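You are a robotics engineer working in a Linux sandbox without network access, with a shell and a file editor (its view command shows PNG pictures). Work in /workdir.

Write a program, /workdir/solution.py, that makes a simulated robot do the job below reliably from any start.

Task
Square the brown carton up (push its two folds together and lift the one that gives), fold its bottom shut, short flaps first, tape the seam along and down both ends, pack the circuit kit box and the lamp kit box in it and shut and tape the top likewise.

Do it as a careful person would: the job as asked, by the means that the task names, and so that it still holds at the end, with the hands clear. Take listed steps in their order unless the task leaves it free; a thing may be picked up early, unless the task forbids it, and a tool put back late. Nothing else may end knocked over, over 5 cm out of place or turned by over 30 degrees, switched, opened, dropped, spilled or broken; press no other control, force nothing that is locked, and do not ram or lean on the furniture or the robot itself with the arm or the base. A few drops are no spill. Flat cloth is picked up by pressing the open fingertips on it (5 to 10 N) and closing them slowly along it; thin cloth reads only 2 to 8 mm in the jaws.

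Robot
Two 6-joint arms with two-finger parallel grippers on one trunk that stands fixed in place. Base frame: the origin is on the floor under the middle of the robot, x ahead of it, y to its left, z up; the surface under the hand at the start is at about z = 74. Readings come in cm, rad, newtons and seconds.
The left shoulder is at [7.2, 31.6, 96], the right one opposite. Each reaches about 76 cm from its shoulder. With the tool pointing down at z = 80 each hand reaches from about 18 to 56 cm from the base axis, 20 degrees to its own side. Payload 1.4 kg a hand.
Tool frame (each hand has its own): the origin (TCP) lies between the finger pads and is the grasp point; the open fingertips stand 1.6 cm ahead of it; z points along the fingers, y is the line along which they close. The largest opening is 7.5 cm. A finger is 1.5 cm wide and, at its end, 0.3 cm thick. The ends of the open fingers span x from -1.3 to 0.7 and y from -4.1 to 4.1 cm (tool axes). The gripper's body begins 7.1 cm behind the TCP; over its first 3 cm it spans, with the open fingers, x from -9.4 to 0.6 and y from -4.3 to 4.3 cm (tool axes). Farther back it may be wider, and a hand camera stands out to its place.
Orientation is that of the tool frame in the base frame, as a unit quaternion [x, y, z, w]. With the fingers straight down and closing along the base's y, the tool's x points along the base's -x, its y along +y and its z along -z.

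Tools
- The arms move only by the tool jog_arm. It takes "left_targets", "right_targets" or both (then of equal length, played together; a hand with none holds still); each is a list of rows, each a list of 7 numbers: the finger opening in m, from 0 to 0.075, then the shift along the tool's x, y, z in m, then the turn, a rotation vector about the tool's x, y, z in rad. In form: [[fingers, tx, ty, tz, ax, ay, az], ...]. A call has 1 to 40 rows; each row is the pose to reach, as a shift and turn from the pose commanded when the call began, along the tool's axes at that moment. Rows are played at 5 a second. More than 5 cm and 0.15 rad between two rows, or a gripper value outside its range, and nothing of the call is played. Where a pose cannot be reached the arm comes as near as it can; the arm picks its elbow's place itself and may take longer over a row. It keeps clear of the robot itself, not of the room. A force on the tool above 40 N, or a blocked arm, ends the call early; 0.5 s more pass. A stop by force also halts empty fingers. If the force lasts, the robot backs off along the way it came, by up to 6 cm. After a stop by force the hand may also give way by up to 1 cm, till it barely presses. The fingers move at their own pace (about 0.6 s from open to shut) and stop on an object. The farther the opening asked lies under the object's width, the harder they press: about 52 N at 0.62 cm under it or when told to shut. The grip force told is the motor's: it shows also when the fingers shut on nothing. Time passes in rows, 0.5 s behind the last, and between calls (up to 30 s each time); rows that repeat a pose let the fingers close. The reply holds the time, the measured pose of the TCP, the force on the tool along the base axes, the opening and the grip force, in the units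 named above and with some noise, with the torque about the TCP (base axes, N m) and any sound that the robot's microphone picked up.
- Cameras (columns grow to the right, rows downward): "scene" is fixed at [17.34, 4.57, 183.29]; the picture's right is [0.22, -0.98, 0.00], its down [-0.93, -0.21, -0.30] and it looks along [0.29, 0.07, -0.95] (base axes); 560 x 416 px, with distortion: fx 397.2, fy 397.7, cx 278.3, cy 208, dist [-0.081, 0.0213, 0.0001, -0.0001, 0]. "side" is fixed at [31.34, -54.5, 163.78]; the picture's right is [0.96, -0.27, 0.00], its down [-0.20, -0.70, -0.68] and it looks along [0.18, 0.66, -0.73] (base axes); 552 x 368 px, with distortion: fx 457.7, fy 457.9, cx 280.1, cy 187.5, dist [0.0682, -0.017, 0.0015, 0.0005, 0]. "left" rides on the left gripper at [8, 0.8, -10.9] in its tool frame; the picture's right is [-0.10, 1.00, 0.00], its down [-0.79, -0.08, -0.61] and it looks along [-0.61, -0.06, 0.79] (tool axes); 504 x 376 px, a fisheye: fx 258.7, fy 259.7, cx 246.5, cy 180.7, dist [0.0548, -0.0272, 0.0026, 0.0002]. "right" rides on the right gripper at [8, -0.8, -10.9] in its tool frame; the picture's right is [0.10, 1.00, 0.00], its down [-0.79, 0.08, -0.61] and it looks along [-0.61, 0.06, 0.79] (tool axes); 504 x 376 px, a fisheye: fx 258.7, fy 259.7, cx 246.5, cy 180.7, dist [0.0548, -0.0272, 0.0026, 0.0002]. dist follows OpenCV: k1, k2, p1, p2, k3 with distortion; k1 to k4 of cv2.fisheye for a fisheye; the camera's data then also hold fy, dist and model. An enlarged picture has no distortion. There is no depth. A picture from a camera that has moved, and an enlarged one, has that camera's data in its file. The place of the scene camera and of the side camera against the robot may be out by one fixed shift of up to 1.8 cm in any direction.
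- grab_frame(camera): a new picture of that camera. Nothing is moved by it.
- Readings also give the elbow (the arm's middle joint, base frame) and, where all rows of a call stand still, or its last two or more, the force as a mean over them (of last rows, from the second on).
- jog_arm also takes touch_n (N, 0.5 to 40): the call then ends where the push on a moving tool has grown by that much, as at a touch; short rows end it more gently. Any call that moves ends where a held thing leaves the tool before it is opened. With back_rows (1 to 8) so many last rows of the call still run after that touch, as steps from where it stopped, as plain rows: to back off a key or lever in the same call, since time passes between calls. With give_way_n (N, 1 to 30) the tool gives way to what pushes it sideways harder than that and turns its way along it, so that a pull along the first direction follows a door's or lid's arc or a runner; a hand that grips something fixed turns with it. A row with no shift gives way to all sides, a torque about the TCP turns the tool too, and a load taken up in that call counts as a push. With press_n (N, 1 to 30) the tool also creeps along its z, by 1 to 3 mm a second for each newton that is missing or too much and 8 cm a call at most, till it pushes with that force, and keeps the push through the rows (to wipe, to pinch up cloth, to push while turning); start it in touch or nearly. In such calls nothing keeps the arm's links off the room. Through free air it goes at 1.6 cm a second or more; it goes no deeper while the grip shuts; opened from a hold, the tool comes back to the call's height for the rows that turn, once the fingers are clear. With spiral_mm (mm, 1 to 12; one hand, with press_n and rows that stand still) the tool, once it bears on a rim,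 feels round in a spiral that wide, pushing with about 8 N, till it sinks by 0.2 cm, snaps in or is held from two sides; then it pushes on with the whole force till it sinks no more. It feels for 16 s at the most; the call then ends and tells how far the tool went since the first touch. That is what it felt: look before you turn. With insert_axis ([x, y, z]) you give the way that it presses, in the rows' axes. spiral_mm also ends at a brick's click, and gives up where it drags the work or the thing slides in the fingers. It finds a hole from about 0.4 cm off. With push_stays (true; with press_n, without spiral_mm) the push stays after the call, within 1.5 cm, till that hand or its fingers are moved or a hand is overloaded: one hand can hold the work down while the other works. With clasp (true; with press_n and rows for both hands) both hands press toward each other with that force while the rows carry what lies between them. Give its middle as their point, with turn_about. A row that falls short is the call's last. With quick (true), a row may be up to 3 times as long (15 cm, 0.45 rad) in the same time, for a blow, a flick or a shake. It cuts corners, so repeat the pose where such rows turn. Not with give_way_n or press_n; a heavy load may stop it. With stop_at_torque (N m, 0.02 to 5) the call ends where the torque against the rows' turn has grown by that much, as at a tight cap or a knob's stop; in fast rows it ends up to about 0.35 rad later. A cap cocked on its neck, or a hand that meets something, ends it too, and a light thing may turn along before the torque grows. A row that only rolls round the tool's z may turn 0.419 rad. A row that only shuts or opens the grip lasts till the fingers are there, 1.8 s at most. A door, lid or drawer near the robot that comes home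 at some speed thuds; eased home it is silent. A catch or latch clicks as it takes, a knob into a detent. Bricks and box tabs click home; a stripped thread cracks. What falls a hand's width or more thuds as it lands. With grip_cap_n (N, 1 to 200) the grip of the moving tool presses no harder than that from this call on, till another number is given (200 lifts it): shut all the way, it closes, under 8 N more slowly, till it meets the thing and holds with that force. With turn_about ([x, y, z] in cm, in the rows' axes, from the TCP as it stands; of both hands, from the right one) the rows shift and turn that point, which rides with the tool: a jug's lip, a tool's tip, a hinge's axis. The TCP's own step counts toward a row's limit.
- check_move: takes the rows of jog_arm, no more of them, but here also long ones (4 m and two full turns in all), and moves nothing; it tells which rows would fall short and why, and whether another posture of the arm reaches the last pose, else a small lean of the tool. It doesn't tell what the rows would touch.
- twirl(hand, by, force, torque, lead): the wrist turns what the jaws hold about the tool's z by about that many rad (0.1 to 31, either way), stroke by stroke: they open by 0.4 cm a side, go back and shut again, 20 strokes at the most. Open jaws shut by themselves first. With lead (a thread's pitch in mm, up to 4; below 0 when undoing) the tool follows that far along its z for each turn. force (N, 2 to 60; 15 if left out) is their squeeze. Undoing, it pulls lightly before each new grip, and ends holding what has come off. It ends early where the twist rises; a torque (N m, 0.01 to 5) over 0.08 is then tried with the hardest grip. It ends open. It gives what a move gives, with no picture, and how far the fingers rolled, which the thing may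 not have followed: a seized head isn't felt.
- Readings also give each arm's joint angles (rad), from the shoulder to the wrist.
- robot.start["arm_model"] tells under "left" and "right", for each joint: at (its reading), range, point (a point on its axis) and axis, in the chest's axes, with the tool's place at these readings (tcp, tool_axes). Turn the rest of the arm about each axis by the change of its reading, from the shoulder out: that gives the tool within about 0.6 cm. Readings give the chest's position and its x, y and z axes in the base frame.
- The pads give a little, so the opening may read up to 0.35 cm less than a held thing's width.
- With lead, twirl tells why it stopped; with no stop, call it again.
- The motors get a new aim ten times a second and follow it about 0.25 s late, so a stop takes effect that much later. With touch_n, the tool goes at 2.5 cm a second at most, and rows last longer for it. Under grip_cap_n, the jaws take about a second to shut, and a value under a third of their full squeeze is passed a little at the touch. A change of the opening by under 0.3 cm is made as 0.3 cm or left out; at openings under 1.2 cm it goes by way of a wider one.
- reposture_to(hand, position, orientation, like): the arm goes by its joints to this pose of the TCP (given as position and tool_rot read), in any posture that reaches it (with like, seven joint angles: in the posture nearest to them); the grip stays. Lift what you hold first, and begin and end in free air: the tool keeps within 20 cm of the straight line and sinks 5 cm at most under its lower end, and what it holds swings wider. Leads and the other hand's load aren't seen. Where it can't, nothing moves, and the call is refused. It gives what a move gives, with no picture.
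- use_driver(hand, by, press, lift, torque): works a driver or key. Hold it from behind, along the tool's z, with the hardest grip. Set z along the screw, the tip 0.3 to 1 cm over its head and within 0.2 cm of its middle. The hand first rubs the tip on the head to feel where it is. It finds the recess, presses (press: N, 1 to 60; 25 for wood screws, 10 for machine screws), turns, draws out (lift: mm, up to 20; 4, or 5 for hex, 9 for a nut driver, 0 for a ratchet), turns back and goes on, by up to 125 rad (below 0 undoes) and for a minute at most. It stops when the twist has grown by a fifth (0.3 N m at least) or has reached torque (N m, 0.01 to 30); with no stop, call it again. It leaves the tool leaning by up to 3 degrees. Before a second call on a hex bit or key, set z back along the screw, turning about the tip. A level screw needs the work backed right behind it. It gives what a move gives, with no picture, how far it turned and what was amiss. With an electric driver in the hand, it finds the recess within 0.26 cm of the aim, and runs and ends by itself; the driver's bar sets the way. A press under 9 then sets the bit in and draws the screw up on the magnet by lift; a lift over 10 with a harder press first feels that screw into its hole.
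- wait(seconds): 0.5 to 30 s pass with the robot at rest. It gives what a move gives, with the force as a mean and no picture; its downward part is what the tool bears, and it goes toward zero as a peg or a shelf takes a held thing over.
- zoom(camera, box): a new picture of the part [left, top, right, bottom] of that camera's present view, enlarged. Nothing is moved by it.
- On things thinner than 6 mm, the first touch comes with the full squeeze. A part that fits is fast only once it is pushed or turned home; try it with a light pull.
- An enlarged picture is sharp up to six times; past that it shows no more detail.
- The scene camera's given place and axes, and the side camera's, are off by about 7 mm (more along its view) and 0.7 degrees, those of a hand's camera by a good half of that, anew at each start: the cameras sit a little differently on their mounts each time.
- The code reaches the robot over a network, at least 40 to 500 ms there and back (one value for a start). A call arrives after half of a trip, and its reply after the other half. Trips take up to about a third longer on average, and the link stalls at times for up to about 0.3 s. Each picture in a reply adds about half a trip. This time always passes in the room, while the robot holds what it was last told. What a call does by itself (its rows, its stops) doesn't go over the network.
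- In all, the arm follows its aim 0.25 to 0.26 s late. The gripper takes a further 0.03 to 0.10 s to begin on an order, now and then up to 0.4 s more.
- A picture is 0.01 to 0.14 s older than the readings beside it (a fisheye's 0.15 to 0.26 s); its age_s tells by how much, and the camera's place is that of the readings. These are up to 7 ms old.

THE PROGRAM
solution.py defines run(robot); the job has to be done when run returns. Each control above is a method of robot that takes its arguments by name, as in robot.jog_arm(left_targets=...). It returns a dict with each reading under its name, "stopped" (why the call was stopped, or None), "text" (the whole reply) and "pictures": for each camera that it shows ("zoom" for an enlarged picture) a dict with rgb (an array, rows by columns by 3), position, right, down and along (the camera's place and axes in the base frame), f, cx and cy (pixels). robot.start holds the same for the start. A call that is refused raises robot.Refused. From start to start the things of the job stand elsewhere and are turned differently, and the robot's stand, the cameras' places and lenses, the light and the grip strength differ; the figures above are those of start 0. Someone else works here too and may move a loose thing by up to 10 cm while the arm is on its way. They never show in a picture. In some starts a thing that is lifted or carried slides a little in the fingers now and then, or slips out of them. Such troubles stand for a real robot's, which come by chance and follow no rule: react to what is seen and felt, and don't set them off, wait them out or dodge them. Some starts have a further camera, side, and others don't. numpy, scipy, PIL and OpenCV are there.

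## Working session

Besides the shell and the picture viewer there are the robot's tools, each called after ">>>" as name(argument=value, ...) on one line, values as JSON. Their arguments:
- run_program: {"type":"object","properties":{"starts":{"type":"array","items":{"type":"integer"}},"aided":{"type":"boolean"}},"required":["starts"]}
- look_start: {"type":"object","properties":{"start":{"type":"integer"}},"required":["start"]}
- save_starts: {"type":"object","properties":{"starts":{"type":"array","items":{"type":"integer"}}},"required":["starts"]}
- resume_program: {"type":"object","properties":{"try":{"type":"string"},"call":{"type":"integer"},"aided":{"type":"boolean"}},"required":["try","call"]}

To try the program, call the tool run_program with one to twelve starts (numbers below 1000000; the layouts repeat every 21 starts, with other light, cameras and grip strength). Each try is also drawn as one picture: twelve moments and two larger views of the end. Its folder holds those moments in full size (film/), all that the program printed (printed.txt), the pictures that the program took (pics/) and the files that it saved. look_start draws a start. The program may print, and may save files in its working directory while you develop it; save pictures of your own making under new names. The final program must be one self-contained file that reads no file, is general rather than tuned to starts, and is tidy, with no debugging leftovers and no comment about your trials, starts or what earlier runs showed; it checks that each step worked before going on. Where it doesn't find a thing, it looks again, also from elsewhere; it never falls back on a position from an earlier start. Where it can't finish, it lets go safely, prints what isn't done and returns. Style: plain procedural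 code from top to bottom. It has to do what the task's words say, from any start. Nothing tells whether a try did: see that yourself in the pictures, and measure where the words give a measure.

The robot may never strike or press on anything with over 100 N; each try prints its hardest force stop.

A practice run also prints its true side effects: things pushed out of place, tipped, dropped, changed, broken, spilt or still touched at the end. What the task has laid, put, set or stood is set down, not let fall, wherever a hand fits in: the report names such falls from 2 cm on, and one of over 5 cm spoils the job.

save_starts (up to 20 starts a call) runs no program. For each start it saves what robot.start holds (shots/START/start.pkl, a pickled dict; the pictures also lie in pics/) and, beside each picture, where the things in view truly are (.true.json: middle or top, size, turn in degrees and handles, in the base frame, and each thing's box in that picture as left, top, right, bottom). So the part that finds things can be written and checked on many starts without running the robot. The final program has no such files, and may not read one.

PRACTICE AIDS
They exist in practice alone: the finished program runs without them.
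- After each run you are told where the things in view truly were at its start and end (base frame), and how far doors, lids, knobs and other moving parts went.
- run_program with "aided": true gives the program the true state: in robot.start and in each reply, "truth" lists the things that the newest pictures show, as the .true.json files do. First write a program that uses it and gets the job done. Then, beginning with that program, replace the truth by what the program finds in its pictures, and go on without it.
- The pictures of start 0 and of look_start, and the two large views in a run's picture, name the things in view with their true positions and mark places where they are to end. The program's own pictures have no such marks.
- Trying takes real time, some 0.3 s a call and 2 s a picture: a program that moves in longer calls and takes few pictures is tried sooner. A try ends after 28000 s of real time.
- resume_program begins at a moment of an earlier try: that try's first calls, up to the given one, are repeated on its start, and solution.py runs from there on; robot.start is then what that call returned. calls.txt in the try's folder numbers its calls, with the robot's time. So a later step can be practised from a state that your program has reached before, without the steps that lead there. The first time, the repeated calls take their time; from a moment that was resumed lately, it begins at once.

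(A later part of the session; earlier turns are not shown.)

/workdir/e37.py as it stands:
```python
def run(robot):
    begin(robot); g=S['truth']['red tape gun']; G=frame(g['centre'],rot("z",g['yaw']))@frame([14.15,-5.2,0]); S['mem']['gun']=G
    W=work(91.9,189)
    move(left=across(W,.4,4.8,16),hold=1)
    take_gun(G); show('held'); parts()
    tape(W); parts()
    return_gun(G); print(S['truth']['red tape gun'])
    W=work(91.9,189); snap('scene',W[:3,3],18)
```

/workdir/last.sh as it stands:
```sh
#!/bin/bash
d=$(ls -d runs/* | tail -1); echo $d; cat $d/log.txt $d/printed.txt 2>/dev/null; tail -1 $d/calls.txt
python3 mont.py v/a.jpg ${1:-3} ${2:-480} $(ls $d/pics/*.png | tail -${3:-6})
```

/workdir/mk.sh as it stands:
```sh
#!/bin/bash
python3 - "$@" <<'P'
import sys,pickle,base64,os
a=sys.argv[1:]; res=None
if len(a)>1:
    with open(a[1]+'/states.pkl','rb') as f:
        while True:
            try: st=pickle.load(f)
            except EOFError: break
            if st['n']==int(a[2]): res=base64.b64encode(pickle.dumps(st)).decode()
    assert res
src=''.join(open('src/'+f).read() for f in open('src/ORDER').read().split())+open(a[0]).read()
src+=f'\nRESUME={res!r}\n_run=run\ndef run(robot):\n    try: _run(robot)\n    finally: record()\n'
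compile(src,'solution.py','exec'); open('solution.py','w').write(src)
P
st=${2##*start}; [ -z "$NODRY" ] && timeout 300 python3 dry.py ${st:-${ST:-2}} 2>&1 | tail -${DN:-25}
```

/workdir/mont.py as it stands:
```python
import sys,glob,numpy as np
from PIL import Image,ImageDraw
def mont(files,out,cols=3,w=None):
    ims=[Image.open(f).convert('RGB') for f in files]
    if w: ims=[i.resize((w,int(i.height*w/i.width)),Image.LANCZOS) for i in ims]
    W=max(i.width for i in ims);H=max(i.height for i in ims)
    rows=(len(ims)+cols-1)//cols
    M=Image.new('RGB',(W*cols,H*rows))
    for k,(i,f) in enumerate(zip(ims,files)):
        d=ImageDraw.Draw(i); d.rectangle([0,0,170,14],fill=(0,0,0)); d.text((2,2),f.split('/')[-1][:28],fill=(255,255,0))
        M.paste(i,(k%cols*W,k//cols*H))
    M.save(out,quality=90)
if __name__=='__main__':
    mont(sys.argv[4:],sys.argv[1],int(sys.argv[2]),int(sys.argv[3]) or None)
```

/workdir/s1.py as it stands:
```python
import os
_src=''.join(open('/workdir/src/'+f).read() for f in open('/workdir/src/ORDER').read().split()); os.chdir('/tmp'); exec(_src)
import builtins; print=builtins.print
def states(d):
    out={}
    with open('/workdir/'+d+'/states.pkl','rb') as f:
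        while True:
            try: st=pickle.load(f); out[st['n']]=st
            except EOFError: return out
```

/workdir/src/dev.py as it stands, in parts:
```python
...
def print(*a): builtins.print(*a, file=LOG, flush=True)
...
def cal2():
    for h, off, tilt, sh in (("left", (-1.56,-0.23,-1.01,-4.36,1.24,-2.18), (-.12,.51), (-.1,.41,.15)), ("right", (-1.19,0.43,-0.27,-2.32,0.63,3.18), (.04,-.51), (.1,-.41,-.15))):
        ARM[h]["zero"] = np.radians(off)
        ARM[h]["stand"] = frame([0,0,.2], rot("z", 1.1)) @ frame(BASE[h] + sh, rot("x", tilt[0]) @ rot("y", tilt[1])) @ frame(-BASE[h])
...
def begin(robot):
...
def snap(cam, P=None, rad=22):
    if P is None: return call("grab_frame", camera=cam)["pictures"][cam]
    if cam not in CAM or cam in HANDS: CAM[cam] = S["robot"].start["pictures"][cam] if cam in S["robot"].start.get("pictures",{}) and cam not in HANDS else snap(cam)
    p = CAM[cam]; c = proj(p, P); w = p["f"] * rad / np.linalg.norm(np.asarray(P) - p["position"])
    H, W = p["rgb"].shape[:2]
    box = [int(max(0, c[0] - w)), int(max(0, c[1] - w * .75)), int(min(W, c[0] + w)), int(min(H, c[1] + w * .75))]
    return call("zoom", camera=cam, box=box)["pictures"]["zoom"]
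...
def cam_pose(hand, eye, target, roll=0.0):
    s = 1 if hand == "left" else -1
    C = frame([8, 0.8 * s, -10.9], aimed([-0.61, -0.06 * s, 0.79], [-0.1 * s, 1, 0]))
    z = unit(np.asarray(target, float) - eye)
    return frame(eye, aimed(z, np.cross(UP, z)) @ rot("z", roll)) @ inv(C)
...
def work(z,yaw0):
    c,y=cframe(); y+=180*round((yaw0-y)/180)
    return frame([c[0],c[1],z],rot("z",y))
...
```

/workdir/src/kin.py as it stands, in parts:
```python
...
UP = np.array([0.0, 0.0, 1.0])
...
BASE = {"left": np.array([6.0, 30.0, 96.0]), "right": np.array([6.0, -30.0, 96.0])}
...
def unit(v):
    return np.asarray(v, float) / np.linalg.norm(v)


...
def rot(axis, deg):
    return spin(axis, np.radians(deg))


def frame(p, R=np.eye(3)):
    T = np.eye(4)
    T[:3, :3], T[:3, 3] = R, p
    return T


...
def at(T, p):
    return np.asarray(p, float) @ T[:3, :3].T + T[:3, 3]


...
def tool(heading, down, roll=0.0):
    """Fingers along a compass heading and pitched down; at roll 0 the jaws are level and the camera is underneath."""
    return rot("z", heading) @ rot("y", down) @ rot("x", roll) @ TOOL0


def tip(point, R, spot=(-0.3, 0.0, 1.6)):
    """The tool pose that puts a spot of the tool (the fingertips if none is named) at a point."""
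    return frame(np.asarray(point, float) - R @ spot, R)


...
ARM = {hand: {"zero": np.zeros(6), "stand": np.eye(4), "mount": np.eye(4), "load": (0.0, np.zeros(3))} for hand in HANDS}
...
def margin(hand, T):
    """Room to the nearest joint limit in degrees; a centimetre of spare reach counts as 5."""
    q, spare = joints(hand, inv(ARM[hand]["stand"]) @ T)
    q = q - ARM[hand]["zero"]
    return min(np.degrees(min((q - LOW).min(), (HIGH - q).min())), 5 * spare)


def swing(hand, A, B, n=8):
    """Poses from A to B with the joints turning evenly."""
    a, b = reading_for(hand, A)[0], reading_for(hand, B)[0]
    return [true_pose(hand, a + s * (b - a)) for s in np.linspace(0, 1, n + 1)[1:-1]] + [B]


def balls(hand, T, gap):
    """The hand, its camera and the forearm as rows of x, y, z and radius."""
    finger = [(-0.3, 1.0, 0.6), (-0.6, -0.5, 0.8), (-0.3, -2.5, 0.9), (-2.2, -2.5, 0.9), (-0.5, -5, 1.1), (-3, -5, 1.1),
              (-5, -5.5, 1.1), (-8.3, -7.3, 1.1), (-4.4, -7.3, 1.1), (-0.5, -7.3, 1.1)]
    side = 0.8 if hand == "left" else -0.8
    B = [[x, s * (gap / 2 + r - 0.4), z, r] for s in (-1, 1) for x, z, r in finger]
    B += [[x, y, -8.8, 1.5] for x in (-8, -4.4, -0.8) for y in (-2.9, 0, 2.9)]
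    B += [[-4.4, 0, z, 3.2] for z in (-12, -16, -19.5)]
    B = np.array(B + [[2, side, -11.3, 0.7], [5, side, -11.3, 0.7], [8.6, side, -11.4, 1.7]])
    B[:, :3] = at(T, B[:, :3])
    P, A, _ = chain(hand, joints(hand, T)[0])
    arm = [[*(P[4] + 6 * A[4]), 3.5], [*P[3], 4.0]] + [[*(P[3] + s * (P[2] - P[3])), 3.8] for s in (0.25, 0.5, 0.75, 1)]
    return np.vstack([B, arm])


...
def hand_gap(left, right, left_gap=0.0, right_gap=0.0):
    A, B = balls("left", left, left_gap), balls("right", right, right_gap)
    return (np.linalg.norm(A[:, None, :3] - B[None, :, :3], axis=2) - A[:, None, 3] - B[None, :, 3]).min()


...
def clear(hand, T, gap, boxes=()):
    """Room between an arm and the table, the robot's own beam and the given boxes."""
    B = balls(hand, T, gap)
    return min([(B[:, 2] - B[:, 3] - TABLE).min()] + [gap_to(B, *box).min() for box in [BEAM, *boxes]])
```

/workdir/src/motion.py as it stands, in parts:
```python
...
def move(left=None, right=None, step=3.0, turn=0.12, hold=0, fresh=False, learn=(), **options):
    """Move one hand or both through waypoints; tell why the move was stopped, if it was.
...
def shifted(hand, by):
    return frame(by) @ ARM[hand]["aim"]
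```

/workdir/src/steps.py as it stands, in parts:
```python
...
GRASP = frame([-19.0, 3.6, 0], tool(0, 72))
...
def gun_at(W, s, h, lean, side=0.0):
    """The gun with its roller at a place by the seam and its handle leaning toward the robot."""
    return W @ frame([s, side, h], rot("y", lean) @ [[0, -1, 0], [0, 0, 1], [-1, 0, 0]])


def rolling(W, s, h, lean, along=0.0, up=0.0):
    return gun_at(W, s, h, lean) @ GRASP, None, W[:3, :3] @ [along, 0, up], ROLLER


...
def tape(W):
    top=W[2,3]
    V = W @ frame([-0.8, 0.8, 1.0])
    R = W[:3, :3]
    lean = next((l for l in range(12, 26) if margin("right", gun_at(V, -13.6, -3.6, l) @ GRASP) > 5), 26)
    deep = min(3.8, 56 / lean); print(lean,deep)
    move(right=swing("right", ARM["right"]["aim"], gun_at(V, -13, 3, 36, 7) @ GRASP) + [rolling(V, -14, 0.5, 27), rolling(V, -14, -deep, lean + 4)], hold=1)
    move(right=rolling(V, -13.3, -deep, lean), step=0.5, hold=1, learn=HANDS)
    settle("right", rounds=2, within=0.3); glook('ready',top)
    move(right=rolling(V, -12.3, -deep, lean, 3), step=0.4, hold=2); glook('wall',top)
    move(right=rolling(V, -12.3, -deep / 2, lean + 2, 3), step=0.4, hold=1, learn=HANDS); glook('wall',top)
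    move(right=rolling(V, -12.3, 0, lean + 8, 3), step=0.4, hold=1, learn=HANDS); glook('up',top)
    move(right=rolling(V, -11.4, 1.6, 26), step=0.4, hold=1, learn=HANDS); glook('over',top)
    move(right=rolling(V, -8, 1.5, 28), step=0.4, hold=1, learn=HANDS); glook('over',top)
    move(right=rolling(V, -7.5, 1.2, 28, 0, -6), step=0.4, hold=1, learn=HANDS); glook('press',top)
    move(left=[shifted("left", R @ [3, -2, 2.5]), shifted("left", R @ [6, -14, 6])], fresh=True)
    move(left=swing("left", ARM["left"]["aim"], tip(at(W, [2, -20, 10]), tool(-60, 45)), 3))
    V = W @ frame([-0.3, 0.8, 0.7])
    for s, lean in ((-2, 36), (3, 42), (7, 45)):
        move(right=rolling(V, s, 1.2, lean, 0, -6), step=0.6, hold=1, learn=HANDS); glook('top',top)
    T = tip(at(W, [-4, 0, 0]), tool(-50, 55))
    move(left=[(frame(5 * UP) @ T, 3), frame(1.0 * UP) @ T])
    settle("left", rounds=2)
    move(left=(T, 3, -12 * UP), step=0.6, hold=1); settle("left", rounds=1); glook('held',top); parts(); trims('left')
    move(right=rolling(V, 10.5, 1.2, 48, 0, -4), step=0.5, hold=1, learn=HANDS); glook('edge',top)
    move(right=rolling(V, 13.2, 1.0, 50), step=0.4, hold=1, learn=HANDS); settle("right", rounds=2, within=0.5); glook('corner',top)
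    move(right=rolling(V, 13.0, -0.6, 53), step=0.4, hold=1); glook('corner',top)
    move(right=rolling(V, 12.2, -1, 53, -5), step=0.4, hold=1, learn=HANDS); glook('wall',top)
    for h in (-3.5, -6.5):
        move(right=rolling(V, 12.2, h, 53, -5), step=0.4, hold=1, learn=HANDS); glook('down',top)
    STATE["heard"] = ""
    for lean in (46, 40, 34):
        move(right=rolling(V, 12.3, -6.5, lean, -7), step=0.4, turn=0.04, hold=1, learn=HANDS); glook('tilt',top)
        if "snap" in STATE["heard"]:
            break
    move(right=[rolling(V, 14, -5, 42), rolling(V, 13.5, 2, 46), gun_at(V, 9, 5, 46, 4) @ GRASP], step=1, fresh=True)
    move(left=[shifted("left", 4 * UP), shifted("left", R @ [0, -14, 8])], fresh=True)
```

```bash
cd /workdir && cat e27.py e28.py e29.py; grep -n "def fold_long" -A45 runs/037_start2/solution.py
```

```text
def run(robot):
    begin(robot); W=frame([43,-9,91.8],rot("z",189))
    def A(W,s,h,b,g,x0): return (W@tip([s,7.45-x0,h],rot("x",b)@tool(180,60),np.array([.6,g/2+.15,1.6])),g)
    move(right=A(W,6,0,54,0,.3),turn=.04,hold=2); settle('right'); show('more','r'); parts()
    move(right=[A(W,6,h,b,g,x) for h,b,g,x in ((0,40,0,.3),(.2,28,0,.3),(.3,26,3,1.2),(5,26,3.5,3.5),(9,26,3.5,5.5))],step=1.5,turn=.08,hold=1); show('out','r'); parts()
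    W=work(91.8,189); print(W[:3,3])
    def K(s,y,h): return tip(at(W,[s,y,h]),tool(-75,10,-90))
    def P(a,r=5.5,s=3):
        a=np.radians(a); return (tip(at(W,[s,7.6-r*np.sin(a)+.6*np.cos(a),.2+r*np.cos(a)+.6*np.sin(a)]),tool(60,45)),0)
    move(left=[K(3,-14,0),K(3,-10,-2.5)],right=[(frame(UP*5)@P(0)[0],0),P(0)]); move(left=K(3,-7.6,-2.5),right=P(15),step=1,hold=1); show('start'); parts()
    for a in (25,35,45,55,70,90):
        move(right=P(a),step=.7,hold=1); show(f'a{a}'); parts()
    settle('right',rounds=2); show('down'); parts(); snap('scene',W[:3,3],22)
def run(robot):
    begin(robot); W=work(91.8,189); S['mem']['W']=W
    up=lambda T,h: (frame(UP*h)@T[0],)+T[1:]
    move(left=[on_wall(W,'left',6,0),on_wall(W,'left',2.5,-1.5)],right=[up(astride(W,0),5),astride(W,0)]); move(left=on_wall(W,'left',0,-1.5),right=astride(W,15),step=1,hold=1); show('start'); parts()
    move(right=[astride(W,a) for a in (30,45,60,75)]+[astride(W,90,f=12)],step=.8,hold=1); show('A down'); parts(); trims('right')
    move(left=[on_wall(W,'left',3,-1.5),on_flap(W,'left',-25,6,3),on_flap(W,'left',-12,6,3)],hold=1); show('start'); parts()
    for way,side in (((0,15,30),4),((45,60),2),((75,90),0)):
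        move(left=[push(W,'left',a,6-a/150) for a in way],right=astride(W,90,f=12,side=side),step=.8,hold=1); show('push'); parts(); trims('left'); trims('right')
    if min(ang('front bottom flap'),ang('back bottom flap'))<75 and 'seen' in S and S['last']['text']: return
    move(left=[on_flap(W,'left',a) for a in (70,50,30)]+[across(W,9,7.5),across(W,6,7.5)],right=[astride(W,a,f=0) for a in (70,50,30)]+[on_wall(W,'right',5,8),on_wall(W,'right',10,8)],hold=1); show('over'); parts()
    W=work(91.8,189); S['mem']['W']=W; settle('left')
    move(left=[across(W,3.8,7.5),across(W,2.2,5.6,f=8),across(W,.5,4.8,f=14)],step=.8,hold=2); show('landed','l'); parts(); trims('left')
    settle('left',rounds=1); show('held','l'); parts(); trims('left'); snap('scene',W[:3,3],18)
    if min(ang('front bottom flap'),ang('back bottom flap'))<75 and S['last']['text']: return
    take_gun()
    W=work(92.3,189); S['mem']['W']=W
    move(right=[gun_way(T@inv(Q)) for T in swing('right',ARM['right']['aim'],gun_at(W,-15,4,40,8)@Q)]+[gun_way(gun_at(W,-15,0,34)),gun_way(gun_at(W,-14.5,-2,25))],hold=2); show('ready'); trims('right')
    snap('scene',at(W,[-10,0,6]),22); print(gun_true(W)); parts(); snap('side',at(W,[-12,0,0]),12); snap('right')
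def run(robot):
    begin(robot); W=work(91.8,189); S['mem']['W']=W
    move(left=[on_wall(W,'left',3,-1.5),poke(W,-25),poke(W,-10)],hold=1); settle('left'); show('start'); parts()
    for a,side in ((10,4),(25,4),(40,3),(55,2),(70,1),(88,0)):
        T=poke(W,a,6-a/150)
        move(left=(T,0,None),right=astride(W,90,f=12,side=side),step=.8,hold=1); settle('left',rounds=2,within=.3); show('push'); parts(); trims('left')
    if min(ang('front bottom flap'),ang('back bottom flap'))<75 and 'seen' in S and S['last']['text']: return
    move(left=[on_flap(W,'left',a) for a in (70,50,30)]+[across(W,9,7.5),across(W,6,7.5)],right=[astride(W,a,f=0) for a in (70,50,30)]+[on_wall(W,'right',5,8),on_wall(W,'right',10,8)],hold=1); show('over'); parts()
    W=work(91.8,189); S['mem']['W']=W; settle('left')
    move(left=[across(W,3.8,7.5),across(W,2.2,5.6,f=8),across(W,.5,4.8,f=14)],step=.8,hold=2); show('landed','l'); parts(); trims('left')
    settle('left',rounds=1); show('held','l'); parts(); trims('left'); snap('scene',W[:3,3],18)
    if min(ang('front bottom flap'),ang('back bottom flap'))<75 and S['last']['text']: return
    take_gun()
    W=work(92.3,189); S['mem']['W']=W
    move(right=[gun_way(T@inv(Q)) for T in swing('right',ARM['right']['aim'],gun_at(W,-15,4,40,8)@Q)]+[gun_way(gun_at(W,-15,0,34)),gun_way(gun_at(W,-14.5,-2,25))],hold=2); show('ready'); trims('right')
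    snap('scene',at(W,[-10,0,6]),22); print(gun_true(W)); parts(); snap('side',at(W,[-12,0,0]),12); snap('right')
408:def fold_long(W,W2):
409-    def A(W,s,h,b,g,x0): return (W@tip([s,7.45-x0,h],rot("x",b)@tool(180,60),np.array([.6,g/2+.15,1.6])),g)
410-    def B(s,y,h,p=55): return W@tip([s,y,h],tool(8,p),np.array([.6,0,1.6]))
411-    move(left=[B(-9,-2,6),B(-6,-2,4)],right=[A(W,13,5,30,7.5,1.3),A(W,7,4,30,7.5,1.3)],hold=1)
412-    move(left=B(-6,-2,-.3),right=A(W,6,-.8,30,7.5,1.3),step=1,hold=2); show('down'); parts()
413-    move(right=[A(W,6,h,b,g,x) for h,b,g,x in ((-.8,38,5.5,.8),(-.8,46,3.5,.5),(-.5,48,2.0,.4),(-.2,48,1.3,.4),(0,48,0,.3))],turn=.04,hold=3); show('b'); parts()
414-    G=inv(W)@ARM['right']['aim']
415-    move(left=[B(-9,-2,4),B(-16,-2,8),frame([42,22,W[2,3]+8],tool(-60,35))])
416-    move(right=[blend(W,W2,s)@G for s in np.linspace(0,1,6)],hold=2); settle('right'); show('yawed','r'); snap('scene',W2[:3,3],26); parts()
417-    W=W2
418-    def K(s,y,h): return tip(at(W,[s,y,h]),tool(-75,10,-90))
419-    move(left=[K(5,-14,0),K(5,-9,-2.5)]); move(left=K(5,-7.2,-2.5),step=1,hold=1)
420-    def O(a,r,b,g,dz=0,s=6):
421-        a=np.radians(a)
422-        return (W@tip([s,7.6-r*np.sin(a)+.2*np.cos(a),.2+r*np.cos(a)+.2*np.sin(a)+dz],rot("x",b)@tool(180,60),np.array([.6,-g/2,1.6])),g)
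423-    move(right=[O(50,.5,48,1.2),O(52,1.5,48,2.2),O(56,4.3,48,2.4)],step=.7,hold=1); show('up'); parts()
424-    move(right=[O(66,4.3,30,3.8),O(76,4.3,10,5)],step=1,turn=.06,hold=1); show('unrolled'); parts()
425-    move(right=[O(90,4.5,0,5),O(90,4.5,-8,5,-.8)],step=.5,turn=.06,hold=2); show('A down','r'); parts()
426-    R0=ARM['right']['aim']
427-    def K(s,y,h): return tip(at(W,[s,y,h]),tool(58,22,60))
428-    move(right=[frame(W[:3,:3]@[0,2,4])@R0,frame(W[:3,:3]@[0,5,8])@R0,(K(5,13,4),0),K(3.5,10,-3.5),K(3.5,7.3,-3.5)],left=[shifted('left',W[:3,:3]@[0,-4,2]),frame([38,14,W[2,3]+8],tool(-40,35,-30))],hold=1); show('block'); parts()
429-    move(left=[H(W,-10.5,11,15,7.5),H(W,-10.5,5,15,7.5)],hold=1)
430-    move(left=[H(W,-6,5,15,7.5),H(W,-4,4.3,15,7.5),H(W,-3,3.4,12,7.5)],step=1,hold=2); show('B45'); parts()
431-    move(left=[H(W,-3.4,2,0,7.5)],step=.7,hold=2); settle('left',rounds=1); show('both'); parts()
432-    move(left=[H(W,-3.4,.5,0,7.5)+(None,)],step=.7,hold=2)
433-    for i in range(3): settle('left',rounds=1); show('down'); parts()
434-    move(right=[K(5,12,-2),K(4,18,6)],hold=1); show('alone'); parts(); snap('scene',W[:3,3],22); snap('side',W[:3,3],22)
435-def H(W,y,h,b,g,s=3.5): return (W@tip([s,y,h],rot("x",b)@tool(160,50),np.array([.6,g/2,1.6])),g)
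436-Q=gun_grasp(55)
437-def take_gun():
438-    g=S['truth']['red tape gun']; G=frame(g['centre'],rot("z",g['yaw']))@frame([14.15,-5.2,0]); S['mem']['gun']=G
439-    P=G@Q
440-    move(right=[(frame(UP*12)@P,5),frame(UP*4)@P]); move(right=P,step=1,hold=2); settle('right')
441-    move(right=(P,0,None),hold=4); show('grip','r')
442-    move(right=frame(UP*10)@P,step=1.5)
443-def gun_true(W):
444-    g=S['truth']['red tape gun']; c,h=(at(inv(W),p) for p in (g['centre'],g['handles'][0]))
445-    d=h-c; l=np.degrees(np.arctan2(d[0],d[2]))-9.8; G=gun_at(np.eye(4),0,0,l)
446-    r=c-at(G,[-14.15,5.2,0]); r[1]=c[1]-d[1]*14.15/9.3
447-    m=inv(W)@ARM['right']['pose']@inv(Q)
448-    return f'roller true {f1(r)} l{l:.0f} read {f1(m[:3,3])} l{np.degrees(np.arctan2(-m[0,0],-m[2,0])):.0f}'
449-def run(robot):
450-    begin(robot); snap('scene'); S['truth']['brown carton'].update(centre=[33.4,-.6,86.6],yaw=-93); S['truth']['brown carton back wall'].update(centre=[48.7,-1.9,86.6])
451-    W2=frame([43,-9,91.8],rot("z",189))
452-    fold_long(work(91.8,270),W2)
453-
```

```bash
cd /workdir && cat > /tmp/t.py <<'E'
exec(open('/workdir/s1.py').read()); cal2()
for c,y in (((43,-9),189),((43,-12),184),((41,-9),189)):
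  W=frame([*c,91.9],rot("z",y)); V=W@frame([-.8,.8,1.0])
  print(c,y)
  for s,h,side in ((-13.6,-3.6,0),(-14,0,0),(-14,2,0),(-12,2,0),(-10,3,0),(-6,4,0),(0,4,0),(6,4,0),(10,4,0),(13.5,2,0),(13,-1,0),(12.3,-6.5,0),(-14,-2,5),(-14,-2,10),(-12,-2,12),(-5,0,14)):
    print((s,h,side),' '.join(f"{l}:{margin('right',gun_at(V,s,h,l,side)@GRASP):.0f}" for l in (10,14,18,22,26,30,36,42,48,54,60,70)))
E
python3 /tmp/t.py
```

```text
(43, -9) 189
(-13.6, -3.6, 0) 10:-20 14:-11 18:-5 22:7 26:15 30:15 36:15 42:14 48:14 54:13 60:13 70:12
(-14, 0, 0) 10:-29 14:-20 18:-11 22:-5 26:7 30:15 36:15 42:14 48:14 54:13 60:13 70:12
(-14, 2, 0) 10:-34 14:-25 18:-16 22:-7 26:2 30:12 36:15 42:14 48:14 54:13 60:13 70:12
(-12, 2, 0) 10:-25 14:-16 18:-12 22:-3 26:11 30:15 36:14 42:14 48:14 54:13 60:13 70:12
(-10, 3, 0) 10:-20 14:-17 18:-14 22:2 26:13 30:15 36:14 42:14 48:14 54:13 60:13 70:12
(-6, 4, 0) 10:-24 14:-12 18:-1 22:8 26:15 30:15 36:14 42:14 48:13 54:13 60:12 70:11
(0, 4, 0) 10:-6 14:0 18:6 22:12 26:15 30:15 36:14 42:13 48:13 54:12 60:11 70:10
(6, 4, 0) 10:-2 14:3 18:7 22:12 26:15 30:14 36:14 42:13 48:12 54:11 60:10 70:8
(10, 4, 0) 10:-2 14:2 18:5 22:9 26:13 30:14 36:13 42:12 48:11 54:10 60:9 70:6
(13.5, 2, 0) 10:1 14:4 18:7 22:10 26:12 30:14 36:13 42:12 48:11 54:9 60:8 70:5
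(13, -1, 0) 10:9 14:12 18:14 22:15 26:14 30:14 36:13 42:12 48:11 54:9 60:8 70:5
(12.3, -6.5, 0) 10:16 14:16 18:15 22:15 26:15 30:14 36:13 42:12 48:11 54:10 60:8 70:1
(-14, -2, 5) 10:-36 14:-28 18:-23 22:-21 26:-18 30:-3 36:11 42:12 48:11 54:10 60:8 70:6
(-14, -2, 10) 10:-47 14:-40 18:-37 22:-36 26:-35 30:-34 36:-25 42:-12 48:-3 54:3 60:8 70:5
(-12, -2, 12) 10:-45 14:-45 18:-44 22:-43 26:-42 30:-42 36:-32 42:-22 48:-16 54:-12 60:-10 70:-12
(-5, 0, 14) 10:-57 14:-57 18:-57 22:-57 26:-46 30:-41 36:-35 42:-32 48:-29 54:-28 60:-28 70:-28
(43, -12) 184
(-13.6, -3.6, 0) 10:-12 14:-8 18:6 22:15 26:15 30:15 36:15 42:14 48:14 54:14 60:13 70:13
(-14, 0, 0) 10:-21 14:-12 18:-8 22:6 26:15 30:15 36:15 42:14 48:14 54:14 60:13 70:13
(-14, 2, 0) 10:-25 14:-17 18:-10 22:-2 26:10 30:15 36:15 42:14 48:14 54:14 60:13 70:13
(-12, 2, 0) 10:-18 14:-15 18:-8 22:7 26:15 30:15 36:15 42:14 48:14 54:14 60:13 70:13
(-10, 3, 0) 10:-20 14:-17 18:-1 22:9 26:15 30:15 36:15 42:14 48:14 54:13 60:13 70:12
(-6, 4, 0) 10:-15 14:-4 18:4 22:12 26:15 30:15 36:14 42:14 48:14 54:13 60:13 70:12
(0, 4, 0) 10:-2 14:3 18:9 22:15 26:15 30:15 36:14 42:14 48:13 54:12 60:12 70:11
(6, 4, 0) 10:1 14:5 18:9 22:13 26:15 30:14 36:14 42:13 48:12 54:11 60:10 70:9
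(10, 4, 0) 10:0 14:4 18:7 22:10 26:13 30:14 36:13 42:13 48:12 54:10 60:9 70:6
(13.5, 2, 0) 10:3 14:5 18:8 22:10 26:13 30:14 36:13 42:12 48:11 54:9 60:8 70:5
(13, -1, 0) 10:10 14:13 18:15 22:15 26:15 30:14 36:13 42:12 48:11 54:9 60:8 70:5
(12.3, -6.5, 0) 10:16 14:16 18:15 22:15 26:15 30:14 36:13 42:12 48:11 54:10 60:7 70:-0
(-14, -2, 5) 10:-28 14:-26 18:-24 22:-21 26:-7 30:3 36:13 42:12 48:11 54:10 60:8 70:6
(-14, -2, 10) 10:-40 14:-39 18:-38 22:-37 26:-36 30:-35 36:-17 42:-8 48:-1 54:5 60:8 70:5
(-12, -2, 12) 10:-46 14:-45 18:-45 22:-44 26:-44 30:-39 36:-26 42:-19 48:-14 54:-11 60:-10 70:-12
(-5, 0, 14) 10:-58 14:-58 18:-58 22:-46 26:-41 30:-37 36:-33 42:-30 48:-28 54:-27 60:-27 70:-28
(41, -9) 189
(-13.6, -3.6, 0) 10:-12 14:-9 18:7 22:15 26:15 30:15 36:15 42:14 48:14 54:14 60:13 70:13
(-14, 0, 0) 10:-20 14:-12 18:-9 22:7 26:15 30:15 36:15 42:14 48:14 54:14 60:13 70:13
(-14, 2, 0) 10:-24 14:-16 18:-11 22:-0 26:11 30:15 36:15 42:14 48:14 54:14 60:13 70:13
(-12, 2, 0) 10:-18 14:-15 18:-6 22:8 26:15 30:15 36:15 42:14 48:14 54:13 60:13 70:13
(-10, 3, 0) 10:-20 14:-18 18:-1 22:9 26:15 30:15 36:15 42:14 48:14 54:13 60:13 70:12
(-6, 4, 0) 10:-14 14:-4 18:4 22:11 26:15 30:15 36:14 42:14 48:13 54:13 60:12 70:12
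(0, 4, 0) 10:-3 14:3 18:9 22:14 26:15 30:15 36:14 42:13 48:13 54:12 60:12 70:10
(6, 4, 0) 10:0 14:4 18:9 22:13 26:15 30:14 36:14 42:13 48:12 54:11 60:10 70:8
(10, 4, 0) 10:-0 14:3 18:6 22:9 26:13 30:14 36:13 42:12 48:11 54:10 60:9 70:6
(13.5, 2, 0) 10:2 14:5 18:7 22:9 26:11 30:13 36:13 42:12 48:11 54:9 60:7 70:5
(13, -1, 0) 10:9 14:12 18:15 22:15 26:15 30:14 36:13 42:12 48:11 54:9 60:8 70:4
(12.3, -6.5, 0) 10:16 14:16 18:15 22:15 26:15 30:14 36:13 42:12 48:11 54:9 60:8 70:1
(-14, -2, 5) 10:-28 14:-26 18:-24 22:-22 26:-6 30:3 36:13 42:12 48:11 54:9 60:8 70:6
(-14, -2, 10) 10:-41 14:-40 18:-38 22:-37 26:-36 30:-35 36:-17 42:-8 48:-2 54:4 60:8 70:5
(-12, -2, 12) 10:-47 14:-46 18:-45 22:-45 26:-44 30:-37 36:-25 42:-19 48:-15 54:-12 60:-10 70:-13
(-5, 0, 14) 10:-58 14:-59 18:-56 22:-46 26:-41 30:-37 36:-33 42:-31 48:-29 54:-28 60:-27 70:-28
```

```bash
cd /workdir && python3 - <<'E'
s=open('src/steps.py').read()
s=s.replace('''    move(right=swing("right", ARM["right"]["aim"], gun_at(V, -13, 3, 36, 7) @ GRASP) + [rolling(V, -14, 0.5, 27), rolling(V, -14, -deep, lean + 4)], hold=1)
''','''    T = gun_at(V, -14, 1, 32) @ GRASP
    move(right=swing("right", ARM["right"]["aim"], aside("right", T, -18)) + swing("right", aside("right", T, -18), T, 3) + [rolling(V, -14, -deep, lean + 4)], hold=1)
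''')
s=s.replace('''    move(right=[rolling(V, 14, -5, 42), rolling(V, 13.5, 2, 46), gun_at(V, 9, 5, 46, 4) @ GRASP], step=1, fresh=True)
''','''    T = gun_at(V, 12, 4, 46) @ GRASP
    move(right=[rolling(V, 14, -5, 42), rolling(V, 13.5, 2, 46), T], step=1, fresh=True)
    move(right=swing("right", T, aside("right", T, -25), 3))
''')
s=s.replace("T = tip(at(W, [-4, 0, 0]), tool(-50, 55))","T = tip(at(W, [-4, 0, 0]), tool(-50, 48))")
open('src/steps.py','w').write(s)
s=open('src/kin.py').read()
s=s.replace('''def balls(hand''','''def aside(hand, T, deg):
    """A pose swung about the arm's first joint."""
    return frame(BASE[hand], rot("z", deg)) @ frame(-BASE[hand]) @ T


def balls(hand''')
open('src/kin.py','w').write(s)
E
./mk.sh e37.py runs/047_start2 142
```

```text
!! [148] right margin 4.6 clear 20.3 [ 6. 54. 36. 81. 73. 73.]
!! [149] right margin 5.7 clear 20.8 [ 6. 53. 38. 80. 73. 73.]
!! [152] right margin 6.2 clear 22.4 [ 6. 45. 43. 81. 73. 73.]
!! [153] right margin 6.9 clear 22.6 [ 6. 44. 44. 81. 73. 73.]
dry ok, calls to 183
```

>>> resume_program(try="runs/047_start2", call=142, aided=true)

```text
start 2: the program ran to its end; ended at 372 s after 44 calls; force stops 0; side effects: none; picture: runs/052_start2/film.png
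truly, at the start (base frame, cm): brown carton middle [48.0, 4.7, 74.2], turned -104.0 degrees; circuit kit box middle [49.1, 32.3, 77.2], turned 18.0 degrees; brown carton inside top [43.6, 5.8, 81.8], turned -104.0 degrees; lamp kit box middle [45.8, 46.6, 77.2], turned -130.0 degrees; red tape gun middle [54.0, -29.7, 76.9], turned 16.0 degrees; brown carton right bottom flap middle [35.2, -11.1, 74.4], turned to -0.0 degrees (shut 90.0, open 0.0); brown carton right wall middle [43.4, -13.2, 74.4], turned to 2.0 degrees (shut 90.0, open 0.0); brown carton back bottom flap middle [35.7, -7.6, 75.1], turned to 0.0 degrees (shut 90.0, open 0.0); brown carton back wall middle [44.3, -9.8, 75.1], turned to 178.0 degrees (shut 90.0, open 0.0); brown carton back top flap middle [52.9, -12.0, 75.1], turned to 0.0 degrees (shut 90.0, open 0.0); scrap tray middle [56.5, -63.0, 75.5], turned -90.0 degrees
truly, at the end (base frame, cm): brown carton middle [42.4, -1.6, 86.6], turned -169.0 degrees; circuit kit box middle [49.1, 32.3, 77.2], turned 18.0 degrees; brown carton inside top [43.9, -9.1, 91.1], turned -169.0 degrees; lamp kit box middle [45.8, 46.6, 77.2], turned -130.0 degrees; brown carton front bottom flap middle [43.2, -5.3, 91.7], turned to 90.3 degrees (shut 90.0, open 0.0); red tape gun middle [54.0, -29.9, 76.9], turned 17.0 degrees; brown carton back wall middle [45.1, -16.7, 86.6], turned to 91.5 degrees (shut 90.0, open 0.0); brown carton left bottom flap middle [51.0, -7.6, 91.3], turned to 90.0 degrees (shut 90.0, open 0.0); brown carton right bottom flap middle [36.6, -10.7, 91.3], turned to 90.0 degrees (shut 90.0, open 0.0); brown carton back bottom flap middle [44.3, -13.0, 91.7], turned to 89.9 degrees (shut 90.0, open 0.0); brown carton back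 top flap middle [45.1, -16.7, 77.8], turned to 1.0 degrees (shut 90.0, open 0.0); brown carton left wall middle [54.7, -7.0, 86.6], turned to 88.5 degrees (shut 90.0, open 0.0); brown carton front top flap middle [42.4, -1.6, 77.8], turned to -0.4 degrees (shut 90.0, open 0.0); brown carton right wall middle [32.8, -11.4, 86.6], turned to 88.5 degrees (shut 90.0, open 0.0); brown carton left top flap middle [54.7, -7.0, 78.2], turned to 0.0 degrees (shut 90.0, open 0.0); brown carton right top flap middle [32.8, -11.4, 78.2], turned to 0.0 degrees (shut 90.0, open 0.0)
truly, parts that move: brown carton right bottom flap turns from 90 (shut) to 0 (open) degrees: -0 at the start, -0 to 90 on the way, 90 at the end; brown carton right wall turns from 90 (shut) to 0 (open) degrees: 2 at the start, 2 to 88.6 on the way, 88.5 at the end; brown carton back bottom flap turns from 90 (shut) to 0 (open) degrees: 0 at the start, 0 to 90.3 on the way, 89.9 at the end; brown carton back wall turns from 90 (shut) to 0 (open) degrees: 178 at the start, 91.4 to 178 on the way, 91.5 at the end; brown carton back top flap turns from 90 (shut) to 0 (open) degrees: 0 at the start, -0.2 to 4.2 on the way, 1 at the end; brown carton front bottom flap turns from 90 (shut) to 0 (open) degrees: 45.6 at the start, 45.6 to 90.3 on the way, 90.3 at the end; brown carton left bottom flap turns from 90 (shut) to 0 (open) degrees: 88.3 at the start, 88.3 to 90 on the way, 90 at the end; brown carton right top flap turns from 90 (shut) to 0 (open) degrees: 0 at the start, 0 to 0 on the way, 0 at the end
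```

```bash
cd /workdir && ./last.sh 1 800 1 2>&1 | grep -v '^ *File\|^    [a-zW~]\|^ *$'
```

```text
runs/052_start2
[148] held L 38.8,-9.4,93.1 e-0.4,0.3,-0.6/2 F0,-2,10 g4.8 R 50.0,-33.1,86.3 e0.2,-0.1,-0.6/1 F0,-1,-8 g2.2 
     c 43.5,-9.2,86.6 y-170 t90 wall 89 89 bottom(lrfb) 90 90 90 90 top(lrfb) 0 0 1 1
24 2.3333333333333335
!! [149] right margin 4.6 clear 20.3 [ 6. 54. 36. 81. 73. 73.]
!! [150] right margin 4.6 clear 20.3 [ 6. 54. 36. 81. 73. 73.]
[151] ready roller true -13.2,0.6,-2.6 l24 read -14.0,0.8,-1.4 l23 F2,0,-2 c43.5,-9.2,86.6 y-170
!! [151] right margin 5.7 clear 20.8 [ 6. 53. 38. 80. 73. 73.]
[152] wall roller true -12.7,0.4,-2.8 l26 read -13.3,0.5,-1.5 l25 F7,-0,-5 c43.5,-9.2,86.6 y-170
[153] wall roller true -12.7,0.5,-1.5 l27 read -13.1,0.6,-0.2 l26 F11,-1,-4 c43.5,-9.2,86.6 y-170
[154] up roller true -12.4,0.3,-0.0 l32 read -12.9,0.7,1.2 l32 F11,-2,-1 c43.5,-9.2,86.6 y-170
!! [154] right margin 6.2 clear 22.4 [ 6. 45. 43. 81. 73. 73.]
[155] over roller true -11.1,0.3,1.8 l26 read -11.9,0.7,3.0 l26 F-11,4,-7 c43.5,-9.2,86.6 y-170
!! [155] right margin 7.4 clear 22.8 [ 6. 44. 45. 80. 73. 73.]
[156] over roller true -8.3,0.1,1.1 l29 read -9.0,0.7,2.4 l28 F4,0,-2 c43.5,-9.2,86.6 y-170
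[157] heard rip
[157] press roller true -7.9,0.2,1.0 l30 read -8.6,0.9,2.2 l29 F-2,2,-2 c43.5,-9.2,86.6 y-170
[160] heard rip, rip
[160] top roller true -2.3,0.2,1.1 l38 read -2.7,0.8,2.0 l37 F5,-2,4 c43.5,-9.2,86.6 y-170
[161] heard rip, rip
[161] top roller true 2.9,0.3,1.1 l43 read 2.6,0.9,2.0 l41 F4,-1,2 c43.5,-9.2,86.6 y-170
[162] heard rip
[162] top roller true 6.6,0.2,1.1 l47 read 6.5,0.8,1.9 l45 F4,-0,3 c43.5,-9.2,86.6 y-170
[167] held roller true 6.7,-0.3,1.1 l47 read 6.6,0.3,1.8 l45 F3,-1,3 c43.6,-9.7,86.6 y-170
     c 43.6,-9.7,86.6 y-170 t90 wall 88 88 bottom(lrfb) 90 90 90 90 top(lrfb) 0 0 -3 4
      dq 0.5,-1.9,0.0,-6.3,-1.7,-0.3 trim -0.5,0.9,-1.0,0.4,1.4,0.2 tau 0.22,-6.58,-3.51,-0.55,-0.05,-0.03
[168] heard rip, rip
[168] edge roller true 10.2,-0.1,1.0 l49 read 10.0,0.4,1.9 l48 F4,-0,0 c43.6,-9.7,86.6 y-170
[169] corner roller true 14.1,-0.4,0.2 l48 read 13.7,0.3,1.1 l47 F1,0,-3 c43.6,-9.7,86.6 y-170
[170] corner roller true 13.9,-0.3,-1.4 l51 read 13.4,0.5,-0.5 l51 F2,-2,-3 c43.6,-9.7,86.6 y-170
[171] wall roller true 12.6,-0.6,-1.4 l53 read 12.0,0.5,-0.5 l53 F-2,-1,-4 c43.6,-9.7,86.6 y-170
[172] heard rip
[172] down roller true 12.6,-0.9,-3.4 l53 read 12.0,0.3,-2.6 l53 F-4,1,-1 c43.7,-9.7,86.6 y-170
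[173] down roller true 12.5,-0.9,-6.5 l54 read 12.1,0.1,-5.8 l54 F-0,-2,-4 c43.7,-9.7,86.6 y-170
[174] tilt roller true 12.6,-1.1,-6.0 l48 read 11.9,-0.4,-5.0 l48 F-8,2,-6 c44.1,-9.7,86.6 y-169
[175] heard snap
[175] tilt roller true 12.7,-1.0,-6.5 l41 read 11.9,-0.5,-5.3 l41 F-9,-0,-3 c44.2,-9.7,86.6 y-169
     c 43.8,-9.2,86.6 y-169 t90 wall 88 88 bottom(lrfb) 90 90 90 90 top(lrfb) 0 0 -0 1
{'name': 'red tape gun', 'centre': [54.0, -29.9, 76.9], 'size': [30.7, 12.5, 5.8], 'yaw': 17.0, 'tilt': 0, 'foot_top_z': [74.0, 79.8], 'handles': [[45.5, -34.2, 76.9]]}
186 371.4 s zoom
```

View /workdir/v/a.jpg

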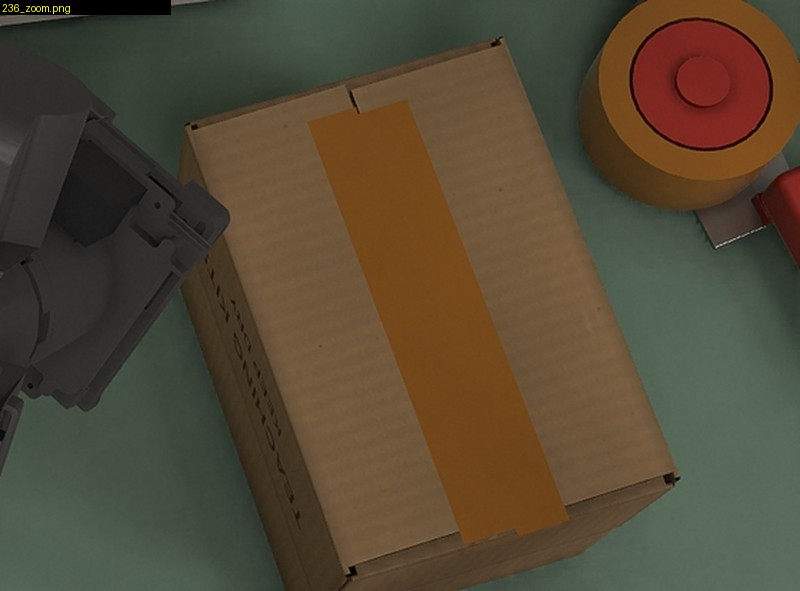

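```bash
cd /workdir && cat > e38.py <<'E'
def run(robot):
    begin(robot); W=work(91.9,189)
    snap('scene',at(W,[11,0,-3]),8); snap('side',at(W,[11,0,-3]),8)
    move(right=swing('right',ARM['right']['aim'],cam_pose('right',at(W,[26,8,8]),at(W,[11,0,-2]),180)),hold=1,fresh=True); snap('right')
E
./mk.sh e38.py runs/052_start2 186; python3 mont.py v/b.jpg 2 700 $(ls runs/052_start2/film/* | tail -2); ls runs/052_start2/film/
```

```text
!! [188] right margin -90.0 clear -8.4 [  33.   96.  171.  177.    6. -176.]
dry ok, calls to 191
00_255s.png
01_269s.png
02_269s.png
03_287s.png
04_303s.png
05_303s.png
06_320s.png
07_320s.png
08_338s.png
09_362s.png
10_362s.png
11_372s.png
```

View /workdir/v/b.jpg

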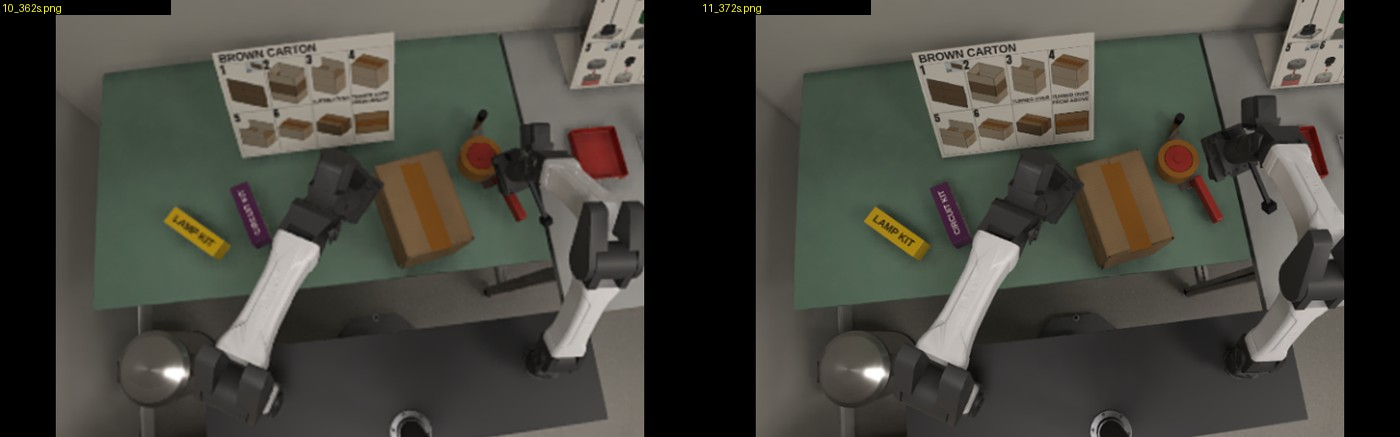

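```bash
cd /workdir && cat >> src/dev.py <<'E'
def peek(hand, target, dirs, dist=(14,18,22), boxes=()):
    best=None
    for d in dirs:
        for r in dist:
            for roll in range(-180,180,15):
                T=cam_pose(hand,np.asarray(target)+unit(d)*r,target,roll); sc=min(margin(hand,T),4*clear(hand,T,0,boxes),4*(hand_gap(*((T,ARM['right']['aim']) if hand=='left' else (ARM['left']['aim'],T)))-2))
                if best is None or sc>best[0]: best=(sc,T)
    print('peek margin',best[0])
    H=shifted(hand,UP*6)
    if margin(hand,H)<5: H=ARM[hand]['aim']
    move(**{hand:[H]+[(T,0) for T in swing(hand,H,best[1])]},hold=1,fresh=True); return snap(hand)
E
cat > e38.py <<'E'
def run(robot):
    begin(robot); W=work(91.9,189)
    snap('scene',at(W,[11,0,-3]),8); snap('side',at(W,[11,0,-3]),8)
    peek('right',at(W,[11,0,-2]),[W[:3,:3]@d for d in ([1,1,.5],[1,.5,.5],[1,1,1],[1,.3,1])],boxes=[(W@frame([0,0,-9]),np.array([11,7.5,9]))])
E
./mk.sh e38.py runs/052_start2 186
```

```text
dry ok, calls to 190
```

>>> resume_program(try="runs/052_start2", call=186, aided=true)

```text
start 2: the program ran to its end; ended at 377 s after 4 calls; force stops 0; side effects: none; picture: runs/053_start2/film.png
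truly, at the start (base frame, cm): brown carton middle [48.0, 4.7, 74.2], turned -104.0 degrees; circuit kit box middle [49.1, 32.3, 77.2], turned 18.0 degrees; brown carton inside top [43.6, 5.8, 81.8], turned -104.0 degrees; lamp kit box middle [45.8, 46.6, 77.2], turned -130.0 degrees; red tape gun middle [54.0, -29.7, 76.9], turned 16.0 degrees; brown carton right bottom flap middle [35.2, -11.1, 74.4], turned to -0.0 degrees (shut 90.0, open 0.0); brown carton right wall middle [43.4, -13.2, 74.4], turned to 2.0 degrees (shut 90.0, open 0.0); brown carton back bottom flap middle [35.7, -7.6, 75.1], turned to 0.0 degrees (shut 90.0, open 0.0); brown carton back wall middle [44.3, -9.8, 75.1], turned to 178.0 degrees (shut 90.0, open 0.0); brown carton back top flap middle [52.9, -12.0, 75.1], turned to 0.0 degrees (shut 90.0, open 0.0); scrap tray middle [56.5, -63.0, 75.5], turned -90.0 degrees
truly, at the end (base frame, cm): brown carton middle [42.4, -1.6, 86.6], turned -169.0 degrees; circuit kit box middle [49.1, 32.3, 77.2], turned 18.0 degrees; brown carton inside top [43.9, -9.1, 91.1], turned -169.0 degrees; lamp kit box middle [45.8, 46.6, 77.2], turned -130.0 degrees; brown carton right wall middle [32.8, -11.4, 86.6], turned to 88.5 degrees (shut 90.0, open 0.0); brown carton right bottom flap middle [36.6, -10.7, 91.3], turned to 90.0 degrees (shut 90.0, open 0.0); brown carton front bottom flap middle [43.2, -5.3, 91.7], turned to 90.3 degrees (shut 90.0, open 0.0); brown carton right top flap middle [32.8, -11.4, 78.2], turned to 0.0 degrees (shut 90.0, open 0.0); brown carton left bottom flap middle [51.0, -7.6, 91.3], turned to 90.0 degrees (shut 90.0, open 0.0); brown carton back bottom flap middle [44.3, -13.0, 91.7], turned to 89.9 degrees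 (shut 90.0, open 0.0); brown carton back wall middle [45.1, -16.7, 86.6], turned to 91.5 degrees (shut 90.0, open 0.0); brown carton left wall middle [54.7, -7.0, 86.6], turned to 88.5 degrees (shut 90.0, open 0.0); brown carton front top flap middle [42.4, -1.6, 77.8], turned to -0.4 degrees (shut 90.0, open 0.0); brown carton back top flap middle [45.1, -16.7, 77.8], turned to 1.0 degrees (shut 90.0, open 0.0); red tape gun middle [54.0, -29.9, 76.9], turned 17.0 degrees; carton leaflet middle [76.5, 13.9, 87.3], turned -89.0 degrees
truly, parts that move: brown carton right bottom flap turns from 90 (shut) to 0 (open) degrees: -0 at the start, -0 to 90 on the way, 90 at the end; brown carton right wall turns from 90 (shut) to 0 (open) degrees: 2 at the start, 2 to 88.6 on the way, 88.5 at the end; brown carton back bottom flap turns from 90 (shut) to 0 (open) degrees: 0 at the start, 0 to 90.3 on the way, 89.9 at the end; brown carton back wall turns from 90 (shut) to 0 (open) degrees: 178 at the start, 91.4 to 178 on the way, 91.5 at the end; brown carton back top flap turns from 90 (shut) to 0 (open) degrees: 0 at the start, 0 to 4.2 on the way, 1 at the end; brown carton front bottom flap turns from 90 (shut) to 0 (open) degrees: 89 at the start, 89 to 90.3 on the way, 90.3 at the end; brown carton left bottom flap turns from 90 (shut) to 0 (open) degrees: 89.7 at the start, 89.7 to 90 on the way, 90 at the end; brown carton right top flap turns from 90 (shut) to 0 (open) degrees: 0 at the start, 0 to 0 on the way, 0 at the end
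```

```bash
cd /workdir && ./last.sh 3 500 3 2>&1 | grep -v '^ *File\|^    [a-zW~]\|^ *$'
```

```text
runs/053_start2
peek margin 23.52214691151193
190 376.8 s grab_frame
```

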